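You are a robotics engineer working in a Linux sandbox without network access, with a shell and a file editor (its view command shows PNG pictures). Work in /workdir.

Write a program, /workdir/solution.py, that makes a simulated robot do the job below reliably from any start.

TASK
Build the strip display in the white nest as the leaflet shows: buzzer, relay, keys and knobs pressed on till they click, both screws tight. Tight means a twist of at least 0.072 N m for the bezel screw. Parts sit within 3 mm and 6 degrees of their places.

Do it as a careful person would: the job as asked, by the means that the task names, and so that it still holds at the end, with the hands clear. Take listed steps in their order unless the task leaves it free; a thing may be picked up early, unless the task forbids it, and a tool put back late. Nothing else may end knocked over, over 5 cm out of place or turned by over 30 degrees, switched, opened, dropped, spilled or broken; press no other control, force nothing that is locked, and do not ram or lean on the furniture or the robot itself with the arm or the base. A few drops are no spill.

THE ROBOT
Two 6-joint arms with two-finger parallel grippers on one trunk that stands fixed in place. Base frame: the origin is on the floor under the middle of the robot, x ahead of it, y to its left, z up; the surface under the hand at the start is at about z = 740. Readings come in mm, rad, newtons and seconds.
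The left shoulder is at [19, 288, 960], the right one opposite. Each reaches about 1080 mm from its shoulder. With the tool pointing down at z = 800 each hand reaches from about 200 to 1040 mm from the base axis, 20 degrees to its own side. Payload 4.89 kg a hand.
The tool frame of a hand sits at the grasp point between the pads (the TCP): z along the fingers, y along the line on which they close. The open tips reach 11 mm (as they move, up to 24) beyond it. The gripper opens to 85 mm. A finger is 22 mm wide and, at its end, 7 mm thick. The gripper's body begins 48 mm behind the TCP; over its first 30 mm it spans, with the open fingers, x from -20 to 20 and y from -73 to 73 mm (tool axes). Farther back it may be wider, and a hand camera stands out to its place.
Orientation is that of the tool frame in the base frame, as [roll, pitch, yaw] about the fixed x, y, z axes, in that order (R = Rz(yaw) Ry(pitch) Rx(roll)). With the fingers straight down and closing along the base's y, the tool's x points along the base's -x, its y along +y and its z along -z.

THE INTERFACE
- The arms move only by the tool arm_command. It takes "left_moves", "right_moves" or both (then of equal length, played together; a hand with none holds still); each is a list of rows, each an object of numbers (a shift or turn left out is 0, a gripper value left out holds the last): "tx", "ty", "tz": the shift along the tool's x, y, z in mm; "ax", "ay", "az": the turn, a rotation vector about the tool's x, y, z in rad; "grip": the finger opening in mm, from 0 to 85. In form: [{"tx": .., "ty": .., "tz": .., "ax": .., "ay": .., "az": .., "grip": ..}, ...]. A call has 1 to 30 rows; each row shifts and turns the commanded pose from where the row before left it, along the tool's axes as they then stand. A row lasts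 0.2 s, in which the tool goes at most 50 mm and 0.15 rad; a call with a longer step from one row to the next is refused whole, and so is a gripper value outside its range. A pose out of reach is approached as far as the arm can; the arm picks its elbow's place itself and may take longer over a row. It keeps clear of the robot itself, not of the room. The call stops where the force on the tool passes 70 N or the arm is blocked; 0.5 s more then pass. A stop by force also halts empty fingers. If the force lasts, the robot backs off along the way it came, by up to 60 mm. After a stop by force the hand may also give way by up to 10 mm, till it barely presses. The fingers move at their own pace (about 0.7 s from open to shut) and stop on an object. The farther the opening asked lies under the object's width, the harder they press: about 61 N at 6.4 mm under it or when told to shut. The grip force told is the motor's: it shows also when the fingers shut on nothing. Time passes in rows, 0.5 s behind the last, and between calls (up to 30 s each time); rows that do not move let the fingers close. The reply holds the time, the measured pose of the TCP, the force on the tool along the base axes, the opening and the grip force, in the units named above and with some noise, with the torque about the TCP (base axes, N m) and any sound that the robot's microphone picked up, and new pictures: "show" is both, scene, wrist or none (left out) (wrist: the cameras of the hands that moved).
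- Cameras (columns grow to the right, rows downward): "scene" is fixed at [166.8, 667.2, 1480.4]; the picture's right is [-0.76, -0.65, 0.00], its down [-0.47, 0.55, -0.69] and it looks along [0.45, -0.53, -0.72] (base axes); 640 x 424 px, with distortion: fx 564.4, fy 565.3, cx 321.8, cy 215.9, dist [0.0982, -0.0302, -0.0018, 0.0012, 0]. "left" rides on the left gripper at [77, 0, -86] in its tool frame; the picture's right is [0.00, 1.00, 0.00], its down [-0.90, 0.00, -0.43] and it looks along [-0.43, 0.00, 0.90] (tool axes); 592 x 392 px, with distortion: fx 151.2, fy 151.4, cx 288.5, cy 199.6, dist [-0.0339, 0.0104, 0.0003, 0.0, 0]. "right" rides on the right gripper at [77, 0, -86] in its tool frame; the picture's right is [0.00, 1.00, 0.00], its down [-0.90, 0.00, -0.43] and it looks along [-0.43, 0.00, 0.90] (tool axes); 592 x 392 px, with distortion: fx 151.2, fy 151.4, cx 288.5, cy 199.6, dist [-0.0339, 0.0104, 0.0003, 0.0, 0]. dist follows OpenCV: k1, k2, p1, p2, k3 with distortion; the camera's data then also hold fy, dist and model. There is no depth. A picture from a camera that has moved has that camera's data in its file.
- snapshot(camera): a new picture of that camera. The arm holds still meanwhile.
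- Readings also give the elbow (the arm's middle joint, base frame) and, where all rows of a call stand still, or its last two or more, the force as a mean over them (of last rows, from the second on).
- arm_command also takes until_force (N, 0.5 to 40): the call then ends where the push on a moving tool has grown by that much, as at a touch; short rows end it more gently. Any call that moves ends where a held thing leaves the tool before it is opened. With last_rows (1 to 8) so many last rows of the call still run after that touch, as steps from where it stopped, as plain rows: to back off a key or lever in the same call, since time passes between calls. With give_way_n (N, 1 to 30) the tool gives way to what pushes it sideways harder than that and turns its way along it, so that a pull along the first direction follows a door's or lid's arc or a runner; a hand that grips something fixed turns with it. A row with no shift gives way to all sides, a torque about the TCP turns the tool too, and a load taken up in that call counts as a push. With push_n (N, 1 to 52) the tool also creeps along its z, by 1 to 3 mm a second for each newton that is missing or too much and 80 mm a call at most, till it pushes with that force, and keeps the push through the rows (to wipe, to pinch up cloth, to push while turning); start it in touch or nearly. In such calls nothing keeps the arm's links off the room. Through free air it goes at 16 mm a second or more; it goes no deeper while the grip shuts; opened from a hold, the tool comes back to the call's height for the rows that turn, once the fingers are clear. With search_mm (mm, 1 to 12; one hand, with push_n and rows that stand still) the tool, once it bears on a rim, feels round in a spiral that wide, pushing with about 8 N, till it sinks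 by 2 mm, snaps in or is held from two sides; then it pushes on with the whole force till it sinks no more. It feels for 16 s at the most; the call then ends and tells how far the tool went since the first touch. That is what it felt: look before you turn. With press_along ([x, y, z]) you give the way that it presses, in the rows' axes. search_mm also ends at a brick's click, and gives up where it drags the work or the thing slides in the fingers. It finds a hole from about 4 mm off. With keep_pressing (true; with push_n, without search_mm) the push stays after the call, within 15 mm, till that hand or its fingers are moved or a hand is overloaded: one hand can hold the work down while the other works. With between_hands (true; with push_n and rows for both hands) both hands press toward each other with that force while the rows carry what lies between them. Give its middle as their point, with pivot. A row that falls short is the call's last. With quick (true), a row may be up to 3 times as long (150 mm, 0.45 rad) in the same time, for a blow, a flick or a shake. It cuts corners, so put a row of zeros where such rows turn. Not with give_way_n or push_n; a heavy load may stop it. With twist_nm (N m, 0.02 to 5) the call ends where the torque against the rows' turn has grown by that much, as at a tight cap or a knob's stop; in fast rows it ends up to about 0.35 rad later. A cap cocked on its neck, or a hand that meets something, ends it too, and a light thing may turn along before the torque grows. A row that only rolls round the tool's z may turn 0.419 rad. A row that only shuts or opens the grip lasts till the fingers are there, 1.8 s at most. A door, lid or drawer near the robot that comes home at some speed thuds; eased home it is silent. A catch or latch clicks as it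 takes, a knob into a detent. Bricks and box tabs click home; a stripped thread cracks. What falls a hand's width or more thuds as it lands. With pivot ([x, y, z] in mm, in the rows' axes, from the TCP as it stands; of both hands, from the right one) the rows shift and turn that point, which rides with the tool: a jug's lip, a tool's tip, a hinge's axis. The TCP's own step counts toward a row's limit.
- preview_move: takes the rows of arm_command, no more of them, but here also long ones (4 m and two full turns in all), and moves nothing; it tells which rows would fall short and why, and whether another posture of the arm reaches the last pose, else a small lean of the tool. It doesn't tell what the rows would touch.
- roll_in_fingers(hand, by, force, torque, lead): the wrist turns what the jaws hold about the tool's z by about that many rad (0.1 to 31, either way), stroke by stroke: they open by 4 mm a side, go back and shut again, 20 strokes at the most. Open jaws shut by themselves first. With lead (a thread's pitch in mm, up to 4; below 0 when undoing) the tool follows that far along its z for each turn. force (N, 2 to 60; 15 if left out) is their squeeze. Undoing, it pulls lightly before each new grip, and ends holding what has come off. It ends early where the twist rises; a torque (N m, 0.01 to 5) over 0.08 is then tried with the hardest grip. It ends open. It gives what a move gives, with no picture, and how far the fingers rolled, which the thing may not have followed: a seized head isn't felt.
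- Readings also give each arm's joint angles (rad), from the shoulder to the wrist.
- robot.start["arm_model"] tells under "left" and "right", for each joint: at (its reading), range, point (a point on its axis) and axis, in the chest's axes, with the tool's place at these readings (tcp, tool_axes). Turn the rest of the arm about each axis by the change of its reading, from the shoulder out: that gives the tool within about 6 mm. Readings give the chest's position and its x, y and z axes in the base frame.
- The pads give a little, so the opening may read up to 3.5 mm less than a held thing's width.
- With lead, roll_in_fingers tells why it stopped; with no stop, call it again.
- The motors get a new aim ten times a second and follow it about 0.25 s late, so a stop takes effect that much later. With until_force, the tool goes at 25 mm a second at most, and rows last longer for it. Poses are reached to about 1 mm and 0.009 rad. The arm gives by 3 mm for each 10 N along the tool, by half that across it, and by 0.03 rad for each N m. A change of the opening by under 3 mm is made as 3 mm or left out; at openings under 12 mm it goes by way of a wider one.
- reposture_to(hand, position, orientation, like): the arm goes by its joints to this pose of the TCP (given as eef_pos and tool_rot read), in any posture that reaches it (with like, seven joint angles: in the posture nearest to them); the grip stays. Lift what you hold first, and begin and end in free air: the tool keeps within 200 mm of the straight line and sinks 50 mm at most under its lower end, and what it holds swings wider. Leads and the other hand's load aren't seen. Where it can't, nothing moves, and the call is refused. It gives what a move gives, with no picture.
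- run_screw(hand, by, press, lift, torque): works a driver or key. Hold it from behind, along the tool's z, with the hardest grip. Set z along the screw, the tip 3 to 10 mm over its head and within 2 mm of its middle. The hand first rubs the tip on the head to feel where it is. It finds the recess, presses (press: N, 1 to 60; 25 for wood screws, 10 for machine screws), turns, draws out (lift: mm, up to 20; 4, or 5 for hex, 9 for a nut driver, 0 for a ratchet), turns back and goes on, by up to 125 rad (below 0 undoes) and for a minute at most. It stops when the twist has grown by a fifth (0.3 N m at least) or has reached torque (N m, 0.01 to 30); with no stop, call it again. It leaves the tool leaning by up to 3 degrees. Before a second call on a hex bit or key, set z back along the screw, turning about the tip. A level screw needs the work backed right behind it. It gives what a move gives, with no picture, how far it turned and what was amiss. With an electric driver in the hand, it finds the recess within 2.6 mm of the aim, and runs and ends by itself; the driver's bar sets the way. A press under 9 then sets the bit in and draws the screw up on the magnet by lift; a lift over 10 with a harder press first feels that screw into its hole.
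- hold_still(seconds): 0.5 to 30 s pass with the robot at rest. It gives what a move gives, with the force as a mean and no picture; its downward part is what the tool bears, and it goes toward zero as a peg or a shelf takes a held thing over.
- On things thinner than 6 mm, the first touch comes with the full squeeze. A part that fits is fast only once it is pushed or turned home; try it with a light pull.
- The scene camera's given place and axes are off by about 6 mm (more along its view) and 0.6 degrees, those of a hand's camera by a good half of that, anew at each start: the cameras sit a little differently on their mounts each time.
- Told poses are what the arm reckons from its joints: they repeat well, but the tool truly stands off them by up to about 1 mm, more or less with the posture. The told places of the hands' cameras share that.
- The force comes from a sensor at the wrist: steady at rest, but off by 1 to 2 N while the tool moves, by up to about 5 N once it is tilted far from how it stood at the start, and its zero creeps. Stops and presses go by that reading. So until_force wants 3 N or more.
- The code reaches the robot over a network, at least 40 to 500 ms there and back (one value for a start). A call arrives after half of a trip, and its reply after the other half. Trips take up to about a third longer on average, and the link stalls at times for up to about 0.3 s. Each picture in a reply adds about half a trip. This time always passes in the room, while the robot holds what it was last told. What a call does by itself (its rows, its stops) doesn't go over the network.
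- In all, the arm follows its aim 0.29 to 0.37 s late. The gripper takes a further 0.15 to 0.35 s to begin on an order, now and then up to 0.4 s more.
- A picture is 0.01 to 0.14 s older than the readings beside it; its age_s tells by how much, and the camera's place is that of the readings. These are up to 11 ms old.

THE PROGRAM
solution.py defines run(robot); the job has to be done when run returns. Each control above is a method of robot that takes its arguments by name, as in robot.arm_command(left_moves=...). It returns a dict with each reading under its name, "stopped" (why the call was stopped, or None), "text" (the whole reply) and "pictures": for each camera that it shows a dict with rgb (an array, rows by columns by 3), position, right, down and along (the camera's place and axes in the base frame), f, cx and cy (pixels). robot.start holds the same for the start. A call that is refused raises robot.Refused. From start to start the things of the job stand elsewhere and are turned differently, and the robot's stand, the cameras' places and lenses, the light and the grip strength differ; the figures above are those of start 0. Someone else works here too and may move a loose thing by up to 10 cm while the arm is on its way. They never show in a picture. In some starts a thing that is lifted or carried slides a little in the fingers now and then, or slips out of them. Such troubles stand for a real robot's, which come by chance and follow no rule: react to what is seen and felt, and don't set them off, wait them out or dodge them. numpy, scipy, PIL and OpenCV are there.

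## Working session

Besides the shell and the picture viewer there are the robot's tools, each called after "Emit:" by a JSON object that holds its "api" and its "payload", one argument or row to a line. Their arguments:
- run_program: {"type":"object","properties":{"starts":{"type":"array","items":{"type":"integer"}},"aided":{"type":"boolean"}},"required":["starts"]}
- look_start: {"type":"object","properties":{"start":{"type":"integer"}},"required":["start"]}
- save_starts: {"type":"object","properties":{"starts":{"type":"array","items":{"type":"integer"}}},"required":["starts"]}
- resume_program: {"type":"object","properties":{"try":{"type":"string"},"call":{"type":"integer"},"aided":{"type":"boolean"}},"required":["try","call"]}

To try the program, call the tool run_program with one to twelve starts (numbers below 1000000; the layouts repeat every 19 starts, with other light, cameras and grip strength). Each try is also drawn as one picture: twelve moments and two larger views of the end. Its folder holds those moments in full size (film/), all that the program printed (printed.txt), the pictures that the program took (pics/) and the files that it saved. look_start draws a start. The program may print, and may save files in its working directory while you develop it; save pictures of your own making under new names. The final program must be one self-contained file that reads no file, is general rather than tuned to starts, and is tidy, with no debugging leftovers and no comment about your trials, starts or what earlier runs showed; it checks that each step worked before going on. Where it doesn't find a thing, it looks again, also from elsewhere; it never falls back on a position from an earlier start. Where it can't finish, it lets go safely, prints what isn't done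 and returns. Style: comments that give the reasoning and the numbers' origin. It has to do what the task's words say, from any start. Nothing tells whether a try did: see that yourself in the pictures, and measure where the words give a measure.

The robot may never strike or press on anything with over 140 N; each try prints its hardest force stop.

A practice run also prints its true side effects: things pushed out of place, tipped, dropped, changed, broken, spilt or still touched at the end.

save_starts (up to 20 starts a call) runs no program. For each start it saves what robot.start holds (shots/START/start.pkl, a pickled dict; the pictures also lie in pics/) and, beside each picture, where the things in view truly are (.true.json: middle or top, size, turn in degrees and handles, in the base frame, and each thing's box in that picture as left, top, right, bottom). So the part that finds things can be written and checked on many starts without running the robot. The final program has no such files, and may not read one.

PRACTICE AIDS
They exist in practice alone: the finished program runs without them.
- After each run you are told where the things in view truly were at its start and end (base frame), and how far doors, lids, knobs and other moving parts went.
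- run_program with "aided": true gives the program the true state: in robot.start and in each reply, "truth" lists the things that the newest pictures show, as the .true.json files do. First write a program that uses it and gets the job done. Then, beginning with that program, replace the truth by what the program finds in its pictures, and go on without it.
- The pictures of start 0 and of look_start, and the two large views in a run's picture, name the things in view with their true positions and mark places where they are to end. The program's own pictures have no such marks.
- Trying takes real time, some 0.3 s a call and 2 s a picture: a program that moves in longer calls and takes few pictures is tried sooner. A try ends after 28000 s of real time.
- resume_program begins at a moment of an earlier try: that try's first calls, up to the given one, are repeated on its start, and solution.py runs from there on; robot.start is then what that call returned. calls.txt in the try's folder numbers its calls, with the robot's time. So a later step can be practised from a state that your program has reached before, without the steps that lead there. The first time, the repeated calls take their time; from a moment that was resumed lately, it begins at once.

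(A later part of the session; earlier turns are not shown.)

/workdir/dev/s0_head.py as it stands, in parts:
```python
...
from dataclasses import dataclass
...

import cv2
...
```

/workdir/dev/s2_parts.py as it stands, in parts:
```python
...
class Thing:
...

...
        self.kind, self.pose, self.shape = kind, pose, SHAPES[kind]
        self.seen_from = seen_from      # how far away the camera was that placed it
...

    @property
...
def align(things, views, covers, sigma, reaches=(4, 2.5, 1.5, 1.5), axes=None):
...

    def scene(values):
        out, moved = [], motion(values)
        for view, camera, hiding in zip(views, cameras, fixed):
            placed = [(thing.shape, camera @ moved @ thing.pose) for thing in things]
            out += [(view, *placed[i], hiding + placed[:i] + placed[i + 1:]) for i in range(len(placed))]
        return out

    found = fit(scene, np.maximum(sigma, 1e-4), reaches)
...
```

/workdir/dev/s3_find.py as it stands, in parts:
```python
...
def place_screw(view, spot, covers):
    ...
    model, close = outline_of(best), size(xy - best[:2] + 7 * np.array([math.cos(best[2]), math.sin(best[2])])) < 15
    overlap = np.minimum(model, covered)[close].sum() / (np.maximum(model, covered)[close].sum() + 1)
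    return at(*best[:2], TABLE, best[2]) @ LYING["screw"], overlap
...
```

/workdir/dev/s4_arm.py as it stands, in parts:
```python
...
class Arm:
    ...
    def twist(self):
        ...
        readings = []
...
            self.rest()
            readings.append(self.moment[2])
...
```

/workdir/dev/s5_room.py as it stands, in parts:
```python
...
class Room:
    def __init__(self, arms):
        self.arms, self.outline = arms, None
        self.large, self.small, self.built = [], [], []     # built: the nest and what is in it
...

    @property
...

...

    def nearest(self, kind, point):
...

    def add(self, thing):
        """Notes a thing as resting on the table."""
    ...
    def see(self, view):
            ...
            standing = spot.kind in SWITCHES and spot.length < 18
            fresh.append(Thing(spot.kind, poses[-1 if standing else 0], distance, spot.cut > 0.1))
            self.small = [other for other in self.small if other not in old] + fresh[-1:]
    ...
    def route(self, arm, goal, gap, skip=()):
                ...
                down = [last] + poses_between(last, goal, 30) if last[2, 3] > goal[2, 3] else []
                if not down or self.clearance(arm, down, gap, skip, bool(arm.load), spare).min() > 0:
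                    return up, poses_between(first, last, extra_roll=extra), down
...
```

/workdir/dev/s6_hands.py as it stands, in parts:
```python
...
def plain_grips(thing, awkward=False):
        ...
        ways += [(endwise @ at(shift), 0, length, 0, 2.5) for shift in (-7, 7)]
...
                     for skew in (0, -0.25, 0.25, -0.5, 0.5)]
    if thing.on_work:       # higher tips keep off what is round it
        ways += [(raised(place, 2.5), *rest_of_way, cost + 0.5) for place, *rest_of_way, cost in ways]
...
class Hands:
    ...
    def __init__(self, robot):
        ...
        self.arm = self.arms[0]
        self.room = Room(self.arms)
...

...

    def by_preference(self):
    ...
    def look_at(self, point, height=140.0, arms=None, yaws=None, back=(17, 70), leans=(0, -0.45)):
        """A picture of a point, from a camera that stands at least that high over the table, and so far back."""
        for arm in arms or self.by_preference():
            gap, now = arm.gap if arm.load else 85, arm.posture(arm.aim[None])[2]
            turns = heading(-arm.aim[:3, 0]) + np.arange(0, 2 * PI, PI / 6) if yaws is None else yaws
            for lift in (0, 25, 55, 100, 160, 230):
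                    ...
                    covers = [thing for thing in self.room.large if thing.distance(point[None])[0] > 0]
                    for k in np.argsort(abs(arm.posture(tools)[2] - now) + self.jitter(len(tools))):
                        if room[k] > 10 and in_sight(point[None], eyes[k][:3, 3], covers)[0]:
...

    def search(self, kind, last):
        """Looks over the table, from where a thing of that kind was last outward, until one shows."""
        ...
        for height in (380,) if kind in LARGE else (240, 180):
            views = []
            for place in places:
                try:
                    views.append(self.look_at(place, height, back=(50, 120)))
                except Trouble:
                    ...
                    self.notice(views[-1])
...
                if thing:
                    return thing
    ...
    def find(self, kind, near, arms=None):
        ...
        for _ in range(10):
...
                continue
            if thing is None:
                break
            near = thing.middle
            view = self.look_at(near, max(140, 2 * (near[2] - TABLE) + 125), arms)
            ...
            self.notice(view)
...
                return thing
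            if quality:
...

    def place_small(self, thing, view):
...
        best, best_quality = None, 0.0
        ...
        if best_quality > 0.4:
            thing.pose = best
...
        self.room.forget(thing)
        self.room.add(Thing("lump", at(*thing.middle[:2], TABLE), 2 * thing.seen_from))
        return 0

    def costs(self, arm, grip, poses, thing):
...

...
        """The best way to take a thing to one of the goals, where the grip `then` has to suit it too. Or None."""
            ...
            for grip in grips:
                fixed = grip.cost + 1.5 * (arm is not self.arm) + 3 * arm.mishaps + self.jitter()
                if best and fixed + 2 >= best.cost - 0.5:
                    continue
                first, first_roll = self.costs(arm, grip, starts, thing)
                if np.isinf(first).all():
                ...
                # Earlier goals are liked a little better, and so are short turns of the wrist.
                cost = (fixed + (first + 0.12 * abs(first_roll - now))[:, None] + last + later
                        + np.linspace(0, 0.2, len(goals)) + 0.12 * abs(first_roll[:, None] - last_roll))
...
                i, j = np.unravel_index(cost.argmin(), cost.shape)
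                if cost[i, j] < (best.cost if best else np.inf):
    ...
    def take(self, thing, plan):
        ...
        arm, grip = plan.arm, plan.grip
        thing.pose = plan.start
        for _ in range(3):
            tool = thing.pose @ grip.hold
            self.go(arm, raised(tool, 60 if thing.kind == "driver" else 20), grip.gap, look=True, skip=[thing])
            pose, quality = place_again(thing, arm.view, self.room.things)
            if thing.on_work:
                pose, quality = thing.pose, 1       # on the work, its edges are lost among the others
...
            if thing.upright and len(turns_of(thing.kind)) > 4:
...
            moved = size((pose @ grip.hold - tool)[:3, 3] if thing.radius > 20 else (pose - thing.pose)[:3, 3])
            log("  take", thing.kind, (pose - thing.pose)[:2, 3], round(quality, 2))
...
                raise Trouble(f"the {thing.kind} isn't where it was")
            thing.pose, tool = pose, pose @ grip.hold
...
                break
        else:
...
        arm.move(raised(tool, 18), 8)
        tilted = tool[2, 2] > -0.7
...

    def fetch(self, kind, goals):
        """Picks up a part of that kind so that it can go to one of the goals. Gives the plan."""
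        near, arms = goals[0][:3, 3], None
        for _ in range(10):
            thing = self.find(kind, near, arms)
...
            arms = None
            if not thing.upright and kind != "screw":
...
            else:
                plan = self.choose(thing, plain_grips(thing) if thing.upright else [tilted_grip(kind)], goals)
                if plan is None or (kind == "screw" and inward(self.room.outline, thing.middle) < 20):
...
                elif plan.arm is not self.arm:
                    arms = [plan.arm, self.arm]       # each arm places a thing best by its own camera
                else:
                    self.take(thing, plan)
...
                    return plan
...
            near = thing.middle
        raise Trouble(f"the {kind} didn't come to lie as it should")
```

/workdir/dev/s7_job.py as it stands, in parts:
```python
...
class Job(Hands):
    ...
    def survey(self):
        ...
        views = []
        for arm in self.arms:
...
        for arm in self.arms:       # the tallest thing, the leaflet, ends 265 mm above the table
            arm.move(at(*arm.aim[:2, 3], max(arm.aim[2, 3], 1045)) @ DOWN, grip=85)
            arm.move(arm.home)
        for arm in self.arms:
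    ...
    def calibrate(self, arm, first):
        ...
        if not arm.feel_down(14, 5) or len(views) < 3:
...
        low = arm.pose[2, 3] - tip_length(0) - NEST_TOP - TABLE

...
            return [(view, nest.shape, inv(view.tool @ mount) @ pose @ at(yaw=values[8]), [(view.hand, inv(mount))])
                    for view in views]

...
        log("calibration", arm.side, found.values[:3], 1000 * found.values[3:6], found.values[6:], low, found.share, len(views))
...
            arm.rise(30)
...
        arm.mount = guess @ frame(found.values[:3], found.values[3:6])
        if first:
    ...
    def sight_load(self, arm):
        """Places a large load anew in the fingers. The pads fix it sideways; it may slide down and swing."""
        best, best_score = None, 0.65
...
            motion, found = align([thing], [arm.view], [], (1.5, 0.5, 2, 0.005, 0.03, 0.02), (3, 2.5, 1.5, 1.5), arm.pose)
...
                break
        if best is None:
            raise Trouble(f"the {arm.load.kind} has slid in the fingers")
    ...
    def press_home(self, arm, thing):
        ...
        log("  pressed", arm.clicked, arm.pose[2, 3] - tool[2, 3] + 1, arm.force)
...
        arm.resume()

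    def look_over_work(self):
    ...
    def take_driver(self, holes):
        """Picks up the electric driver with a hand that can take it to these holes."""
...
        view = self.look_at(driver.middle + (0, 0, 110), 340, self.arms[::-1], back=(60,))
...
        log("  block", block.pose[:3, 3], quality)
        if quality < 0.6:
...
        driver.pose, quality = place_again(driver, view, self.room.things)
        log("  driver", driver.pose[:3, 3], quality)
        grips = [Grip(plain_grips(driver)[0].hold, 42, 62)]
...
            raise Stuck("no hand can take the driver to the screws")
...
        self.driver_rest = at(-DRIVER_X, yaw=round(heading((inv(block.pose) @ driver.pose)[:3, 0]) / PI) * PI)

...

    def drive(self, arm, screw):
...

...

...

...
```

```bash
cd /workdir && cat > tmp/e1.py <<'E'
from sub import *
sub('s2_parts.py',
('''    def __init__(self, kind, pose, seen_from=0.0):
''','''    def __init__(self, kind, pose, seen_from=0.0, hemmed=False):
'''),
('''        self.seen_from = seen_from      # how far away the camera was that placed it
''','''        self.seen_from = seen_from      # how far away the camera was that placed it
        self.hemmed = hemmed            # it borders on another thing, and may be a mere strip of shadow
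'''))
sub('s3_find.py',
('''/ np.maximum(model, covered)[close].sum()''','''/ (np.maximum(model, covered)[close].sum() + 1)'''))
sub('s5_room.py',
('''# built: the nest and what is in it
''','''# built: the nest and what is in it
        self.doubts = []        # (kind, place) wherever such a thing fitted badly or couldn't be taken
'''),
('''poses[-1 if standing else 0], distance))''','''poses[-1 if standing else 0], distance, spot.cut > 0.1))'''),
('''    def add(self, thing):''','''    def doubt(self, thing):
        return sum(kind == thing.kind and size(place - thing.middle) < 25 for kind, place in self.doubts)

    def nearest(self, kind, point):
        """The nearest of the surest things of that kind, or None. A small one that is doubted twice doesn't count."""
        things = [thing for thing in self.large + [thing for thing in self.small if self.doubt(thing) < 2] if thing.kind == kind]
        return min(things, key=lambda thing: (self.doubt(thing), thing.hemmed, size(thing.middle - point)), default=None)

    def add(self, thing):'''),
('''self.clearance(arm, down, gap, skip, False, spare)''','''self.clearance(arm, down, gap, skip, bool(arm.load), spare)'''))
cut('s6_hands.py','    def nearest(self','    def search(self','')
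sub('s6_hands.py',
('''        self.room = Room(self.arms)
''','''        self.room = Room(self.arms)
        self.troubles, self.chance = 0, np.random.default_rng(0)

    def jitter(self, shape=()):
        """Added to costs: the more troubles a step has had, the more it is tried in other ways."""
        return self.troubles * self.chance.random(shape)
'''),
('''np.argsort(abs(arm.posture(tools)[2] - now))''','''np.argsort(abs(arm.posture(tools)[2] - now) + self.jitter(len(tools)))'''),
('''                    thing = self.nearest(kind, last)
''','''                    thing = self.room.nearest(kind, last)
'''),
('''            thing = self.nearest(kind, near) or self.search(kind, near)
            if thing is None:
                break
''','''            thing = self.room.nearest(kind, near) or self.search(kind, near)
            if thing is None and self.room.doubts:
                self.room.doubts = []       # there is no other, so the doubted ones get a new chance
                continue
            if thing is None:
                break
'''),
('''            thing = self.nearest(kind, near)
            if thing and size(thing.middle - near) < 45 and self.place_small(thing, view):
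                return thing
        raise Stuck(f"no {kind} is found on the table")
''','''            thing = min((thing for thing in self.room.small if thing.kind == kind and size(thing.middle - near) < 45),
                        key=lambda thing: (thing.hemmed, size(thing.middle - near)), default=None)
            quality = self.place_small(thing, view) if thing else 0
            if quality > 0.6 or (quality and self.room.doubt(thing)):
                return thing
            if quality:
                self.room.doubts.append((kind, thing.middle))
        raise Trouble(f"no {kind} is found on the table")
'''),
('''        """Finds how a small part rests. What fits in no way is noted as a mere lump."""''',
 '''        """Finds how a small part rests, and gives how well that fits. What fits in no way is noted as a mere lump."""'''),
('''            thing.pose = best
            return True
''','''            thing.pose = best
            return best_quality
'''),
('''2 * thing.seen_from))
        return False
''','''2 * thing.seen_from))
        return 0
'''),
('''    def choose(self, thing, grips, goals, then=None):''','''    def choose(self, thing, grips, goals, then=None, arms=None):'''),
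('''        for arm in self.by_preference():
            now = arm.posture(arm.aim[None])[2]
            later''','''        for arm in arms or self.by_preference():
            now = arm.posture(arm.aim[None])[2]
            later'''),
('''+ 3 * arm.mishaps
                if best and fixed + 2 >= best.cost - 0.5:
                    break
''','''+ 3 * arm.mishaps + self.jitter()
                if best and fixed + 2 >= best.cost - 0.5:
                    continue
'''),
('''                cost = (fixed + (first + 0.12 * abs(first_roll - now))[:, None] + last + later
                        + np.linspace(0, 0.2, len(goals)) + 0.12 * abs(first_roll[:, None] - last_roll))
''','''                cost = (fixed + (first + 0.12 * abs(first_roll - now))[:, None] + last + later
                        + np.linspace(0, 0.2, len(goals)) + 0.12 * abs(first_roll[:, None] - last_roll))
                cost += self.jitter(cost.shape) / 2
'''),
('''        # The pads' edges take its last 7 mm, and turn it straight. A screw's shank is 4 mm thick.
        ways += [(at(x - 3.5 * side, yaw=skew) @ at(7.2 * side), 0, 4 if (thing.kind, side) == ("screw", -1) else width,
                  8 * abs(skew), 3 + 2 * abs(skew))
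                 for x, side in ((start[0], -1), (end[0], 1)) for skew in (0, -0.25, 0.25, -0.5, 0.5)]
''','''        # The pads' edges take its last 7 mm, and turn it straight. A screw's shank is only 4 mm thick, and a pad
        # may ride up on it: that is the last resort.
        for x, side in ((start[0], -1), (end[0], 1)):
            span, cost = (4, 14) if (thing.kind, side) == ("screw", -1) else (width, 4)
            ways += [(at(x - 3.5 * side, yaw=skew) @ at(7.2 * side), 0, span, 8 * abs(skew), cost + 4 * abs(skew))
                     for skew in (0, -0.25, 0.25, -0.5, 0.5)]
'''))
cut('s6_hands.py','''        thing.pose = plan.start
''','''        arm.move(raised(tool, 18), 8)''','''        thing.pose = plan.start
        for _ in range(3):
            tool = thing.pose @ grip.hold
            self.go(arm, raised(tool, 60 if thing.kind == "driver" else 20), grip.gap, look=True, skip=[thing])
            pose, quality = place_again(thing, arm.view, self.room.things)
            if thing.on_work:
                pose, quality = thing.pose, 1       # on the work, its edges are lost among the others
            if thing.kind == "screw" and size((pose - thing.pose)[:3, 3]) < 5:
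                pose = thing.pose                   # the view from above is the truer
            if thing.upright and len(turns_of(thing.kind)) > 4:
                pose[:3, :3] = thing.pose[:3, :3]   # a round part tells no turn
            moved = size((pose @ grip.hold - tool)[:3, 3] if thing.radius > 20 else (pose - thing.pose)[:3, 3])
            log("  take", thing.kind, (pose - thing.pose)[:2, 3], round(quality, 2))
            if moved > 8 or quality < 0.3:
                raise Trouble(f"the {thing.kind} isn't where it was")
            thing.pose, tool = pose, pose @ grip.hold
            if moved < 3:
                break
        else:
            raise Trouble(f"the {thing.kind} doesn't lie still")
''')
cut('s6_hands.py','    def fetch(self',None,'''    def fetch(self, kind, goals):
        """Picks up a part of that kind so that it can go to one of the goals. Gives the plan."""
        near, arms = goals[0][:3, 3], None
        for _ in range(10):
            thing = self.find(kind, near, arms)
            self.room.doubts.append((kind, thing.middle))       # this stays if a trouble comes between
            arms = None
            if not thing.upright and kind != "screw":
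                thing = self.stand_up(thing)
            elif self.upside_down(thing):
                thing = self.lay_down(thing)
            else:
                plan = self.choose(thing, plain_grips(thing) if thing.upright else [tilted_grip(kind)], goals)
                if plan is None or (kind == "screw" and inward(self.room.outline, thing.middle) < 20):
                    thing = self.move_aside(thing)
                elif plan.arm is not self.arm:
                    arms = [plan.arm, self.arm]       # each arm places a thing best by its own camera
                else:
                    self.take(thing, plan)
                    self.room.doubts.pop()
                    return plan
            self.room.doubts.pop()
            near = thing.middle
        raise Trouble(f"the {kind} didn't come to lie as it should")

''')
sub('s7_job.py',
('''        def scene(values):
            mount, pose = TOLD_MOUNT @ frame(values[:3], values[3:6]), shifted(nest.pose, (*values[6:8], low))
            return [(view, nest.shape, inv(view.tool @ mount) @ pose @ at(yaw=values[8]), [(view.hand, inv(mount))])
                    for view in views]

        found = fit(scene, [4, 4, 4, 0.01, 0.01, 0.01, 10, 10, 0.05], (10, 7, 4, 2.5, 1.5, 1.5))
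''','''        def scene(values, guess):
            mount, pose = guess @ frame(values[:3], values[3:6]), shifted(nest.pose, (*values[6:8], low))
            return [(view, nest.shape, inv(view.tool @ mount) @ pose @ at(yaw=values[8]), [(view.hand, inv(mount))])
                    for view in views]

        # A camera sits up to 10 mm off along its view: too far for one fit to be sure of the right edges.
        guesses = [TOLD_MOUNT @ at(z=z) for z in (0, -7, 7)]
        fits = [fit(partial(scene, guess=guess), [4, 4, 4, 0.01, 0.01, 0.01, 10, 10, 0.05], (12, 12, 8, 8, 5, 3, 2, 1.5))
                for guess in guesses]
        found, guess = max(zip(fits, guesses), key=lambda pair: pair[0].share)
'''),
('''        if found.share < 0.6:
            raise Stuck("the nest's edges don't fit its pictures")
        arm.mount = TOLD_MOUNT @ frame''','''        if found.share < 0.85:
            arm.rise(30)
            raise Trouble("the nest's edges don't fit its pictures")
        arm.mount = guess @ frame'''),
('''            raise Stuck("the nest can't be felt and seen")''','''            raise Trouble("the nest can't be felt and seen")'''),
('''        views = []
        for arm in self.arms:       # the tallest''','''        views = []
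        for arm in self.arms:
            arm.aim, arm.offset = shifted(arm.aim, arm.offset), np.zeros(3)
        for arm in self.arms:       # the tallest'''),
('''        arm.rise(16, 6)
''','''        arm.rise(30, 5, until_force=30)     # after a hard push, the arm may end up to 16 mm short of its aim
        arm.resume()
'''),
('''        for arm in self.arms:
            arm.mishaps = 0
        for _ in range(10):
            try:
''','''        for arm in self.arms:
            arm.mishaps = 0
        for self.troubles in range(10):
            try:
'''),
('''        self.set_down(arm, goals[np.argmin(self.costs(arm, grip, goals, thing)[0])], grip.gap)
''','''        order = np.argsort(self.costs(arm, grip, goals, thing)[0] + self.jitter(len(goals)))
        clear = (k for k in order[:12] if self.room.route(arm, raised(goals[k] @ inv(arm.hold), 14), arm.gap))
        self.set_down(arm, goals[next(clear, order[0])], grip.gap)
'''))
cut('s7_job.py','''        best, best_share = None, 0.65
''','''        if best is None:''','''        best, best_score = None, 0.65
        pads = arm.pose @ at(z=tip_length(arm.gap) - 4)
        for swing, slide in product((0, -0.08, 0.08, -0.16, 0.16), (0, 4, 8, 12)):
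            thing = Thing(arm.load.kind, raised(pads @ pitched(swing) @ inv(pads) @ arm.load.pose, -slide))
            motion, found = align([thing], [arm.view], [], (1.5, 0.5, 2, 0.005, 0.03, 0.02), (3, 2.5, 1.5, 1.5), arm.pose)
            score = found.share - 0.003 * slide - 0.5 * abs(swing)      # the likelier pose wins a near tie
            if score > best_score:
                log("  load", thing.kind, swing, slide, found.values[:3], 1000 * found.values[3:], round(found.share, 2), found.count)
                best, best_score = motion @ thing.pose, score
            if best_score > 0.88:
                break
''')
cut('s7_job.py','''        driver = self.room.get("driver")
''','''        self.driver_rest = at(-DRIVER_X''','''        block, driver = self.room.get("block"), self.room.get("driver")
        view = self.look_at(driver.middle + (0, 0, 110), 340, self.arms[::-1], back=(60,))
        block.pose, quality = place_again(block, view, self.room.things)
        log("  block", block.pose[:3, 3], quality)
        if quality < 0.6:
            self.search("block", block.middle)
            raise Trouble("the tool block isn't where it was")
        driver.pose = at(*apply(block.pose, (-DRIVER_X, 0, DRIVER_TIP)), heading(driver.pose[:3, 0]))
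        driver.pose, quality = place_again(driver, view, self.room.things)
        log("  driver", driver.pose[:3, 3], quality)
        grips = [Grip(plain_grips(driver)[0].hold, 42, 62)]
        plans = [[self.choose(driver, grips, [hole @ turn for turn in turns_of("knob")], arms=[arm]) for hole in holes]
                 for arm in self.arms]
        if not any(map(all, plans)):
            raise Stuck("no hand can take the driver to the screws")
        self.take(driver, min(filter(all, plans), key=lambda both: sum(plan.cost for plan in both))[0])
''')
sub('s7_job.py',('inv(self.room.get("block").pose) @ driver.pose','inv(block.pose) @ driver.pose'))
cut('s7_job.py','''    def drive(self''','''    def put_driver_back''','''    def drive(self, arm, screw):
        """Drives a screw in till the driver's clutch clicks. Gives whether it is tight.

        The twist that stays on the bit is at most what the clutch let through, and it fades. Where it doesn't
        prove the screw tight, the clutch has to click a second time."""
        head, clicks = apply(screw.pose, (0, 0, 20)), 0
        for shift in (0, 0, 2, -2):        # the tip's place is least sure toward the camera
            pose = self.aim_driver(arm, head, 16)
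            arm.move(raised(pose, 5 - 5 * clicks) @ inv(arm.hold) @ at(shift), 4)
            slack, arm.sounds = arm.twist(), ""
            # The clutch lets go at about 0.09 N m; the limit given lies above that, and only guards the thread.
            arm.take(self.robot.run_screw(hand=arm.side, by=60, press=10, lift=4, torque=0.12))
            arm.resume()
            loaded = arm.moment[2]
            # The screw goes 5 mm down, and the bit 3 mm into its head.
            clicks += arm.clicked and arm.load.pose[2, 3] < head[2] - 5
            log("  screw", arm.reply["stopped"], arm.sounds, slack, loaded, arm.force, arm.load.pose[:3, 3] - head, arm.reply["clock"])
            # The twist jams the bit in the head, and it would lift the work: turn back first.
            for _ in range(3):
                if arm.moment[2] - slack > 0.03:
                    arm.move(arm.aim @ at(yaw=-0.009))
                    arm.rest(3)
            arm.rise(10, 1.5)
            twist = loaded - (slack + arm.twist()) / 2      # the sensor's zero creeps
            log("  twist", twist, arm.moment[2], arm.force)
            arm.rise(15, 5)
            if clicks > (twist < TIGHT):
                print(f"A screw is tight: the clutch has clicked, and {twist:.3f} N m stayed on the bit.")
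                return True
        return False

''')
sub('s4_arm.py',('''        for _ in range(5):
            self.rest()''','''        for _ in range(4):
            self.rest()'''))
sub('s0_head.py',('from functools import cache, cached_property\n','from functools import cache, cached_property, partial\nfrom itertools import product\n'))
E
python3 tmp/e1.py && ./mk2.sh && python3 -c "import solution" && grep -n "self.nearest" dev/s*.py; sed -i 's/J.nearest/J.room.nearest/' tmp/plans.py; (python3 tmp/plans.py 0 1 2 3 4 5 6 7 9 > tmp/p1.txt 2>&1 & python3 tmp/plans.py 10 11 12 13 14 15 16 17 18 > tmp/p2.txt 2>&1; wait); cat tmp/p1.txt tmp/p2.txt
```

```text
0 red key:m blue key:m spacer:8 spacer:8 screw:m screw:m driver:rr
1 red key:m blue key:mm white key:m spacer:12 spacer:9 spacer:m screw:m screw:mm driver:ll
2 red key:mm blue key:m white key:m spacer:8 spacer:8 screw:mm screw:m driver:rr
3 red key:mm blue key:m white key:m spacer:8 spacer:8 screw:m screw:m driver:rr
4 blue key:m white key:m spacer:8 spacer:8 screw:m screw:mm driver:rr
5 red key:m white key:m spacer:8 spacer:8 screw:m screw:m9 driver:ll
6 red key:mm blue key:mm white key:m spacer:8 spacer:8 screw:mm screw:m driver:rr
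7 red key:m spacer:8 spacer:8 screw:m screw:mm driver:rr
9 red key:m white key:mm spacer:8 spacer:8 screw:mm driver:rr
10 red key:mm white key:m spacer:8 spacer:8 screw:m screw:m driver:ll
11 red key:mm blue key:m white key:1012 spacer:8 spacer:8 screw:m screw:m driver:rr
12 red key:m white key:mm spacer:9 spacer:8 screw:m screw:m driver:rr knob:missing
13 buzzer:m relay:m red key:mm blue key:m10 white key:mm spacer:8 spacer:8 spacer:m screen:m bezel:m screw:m screw:m driver:ll
14 red key:m blue key:mm spacer:8 spacer:8 screw:m screw:mm driver:rr
15 red key:m blue key:mm spacer:8 spacer:8 screw:m screw:mm driver:ll
16 red key:mm white key:m spacer:9 spacer:8 screw:m screw:mm driver:rr
17 blue key:m white key:m spacer:9 spacer:8 screw:m driver:rr
18 red key:m blue key:m white key:mm spacer:8 spacer:8 screw:13 driver:rr knob:missing
```

```bash
cd /workdir && wc -l dev/s*.py solution.py
```

```text
    97 dev/s0_head.py
   341 dev/s1_vision.py
   202 dev/s2_parts.py
   319 dev/s3_find.py
   181 dev/s4_arm.py
   138 dev/s5_room.py
   455 dev/s6_hands.py
   420 dev/s7_job.py
  2220 solution.py
  4373 total
```

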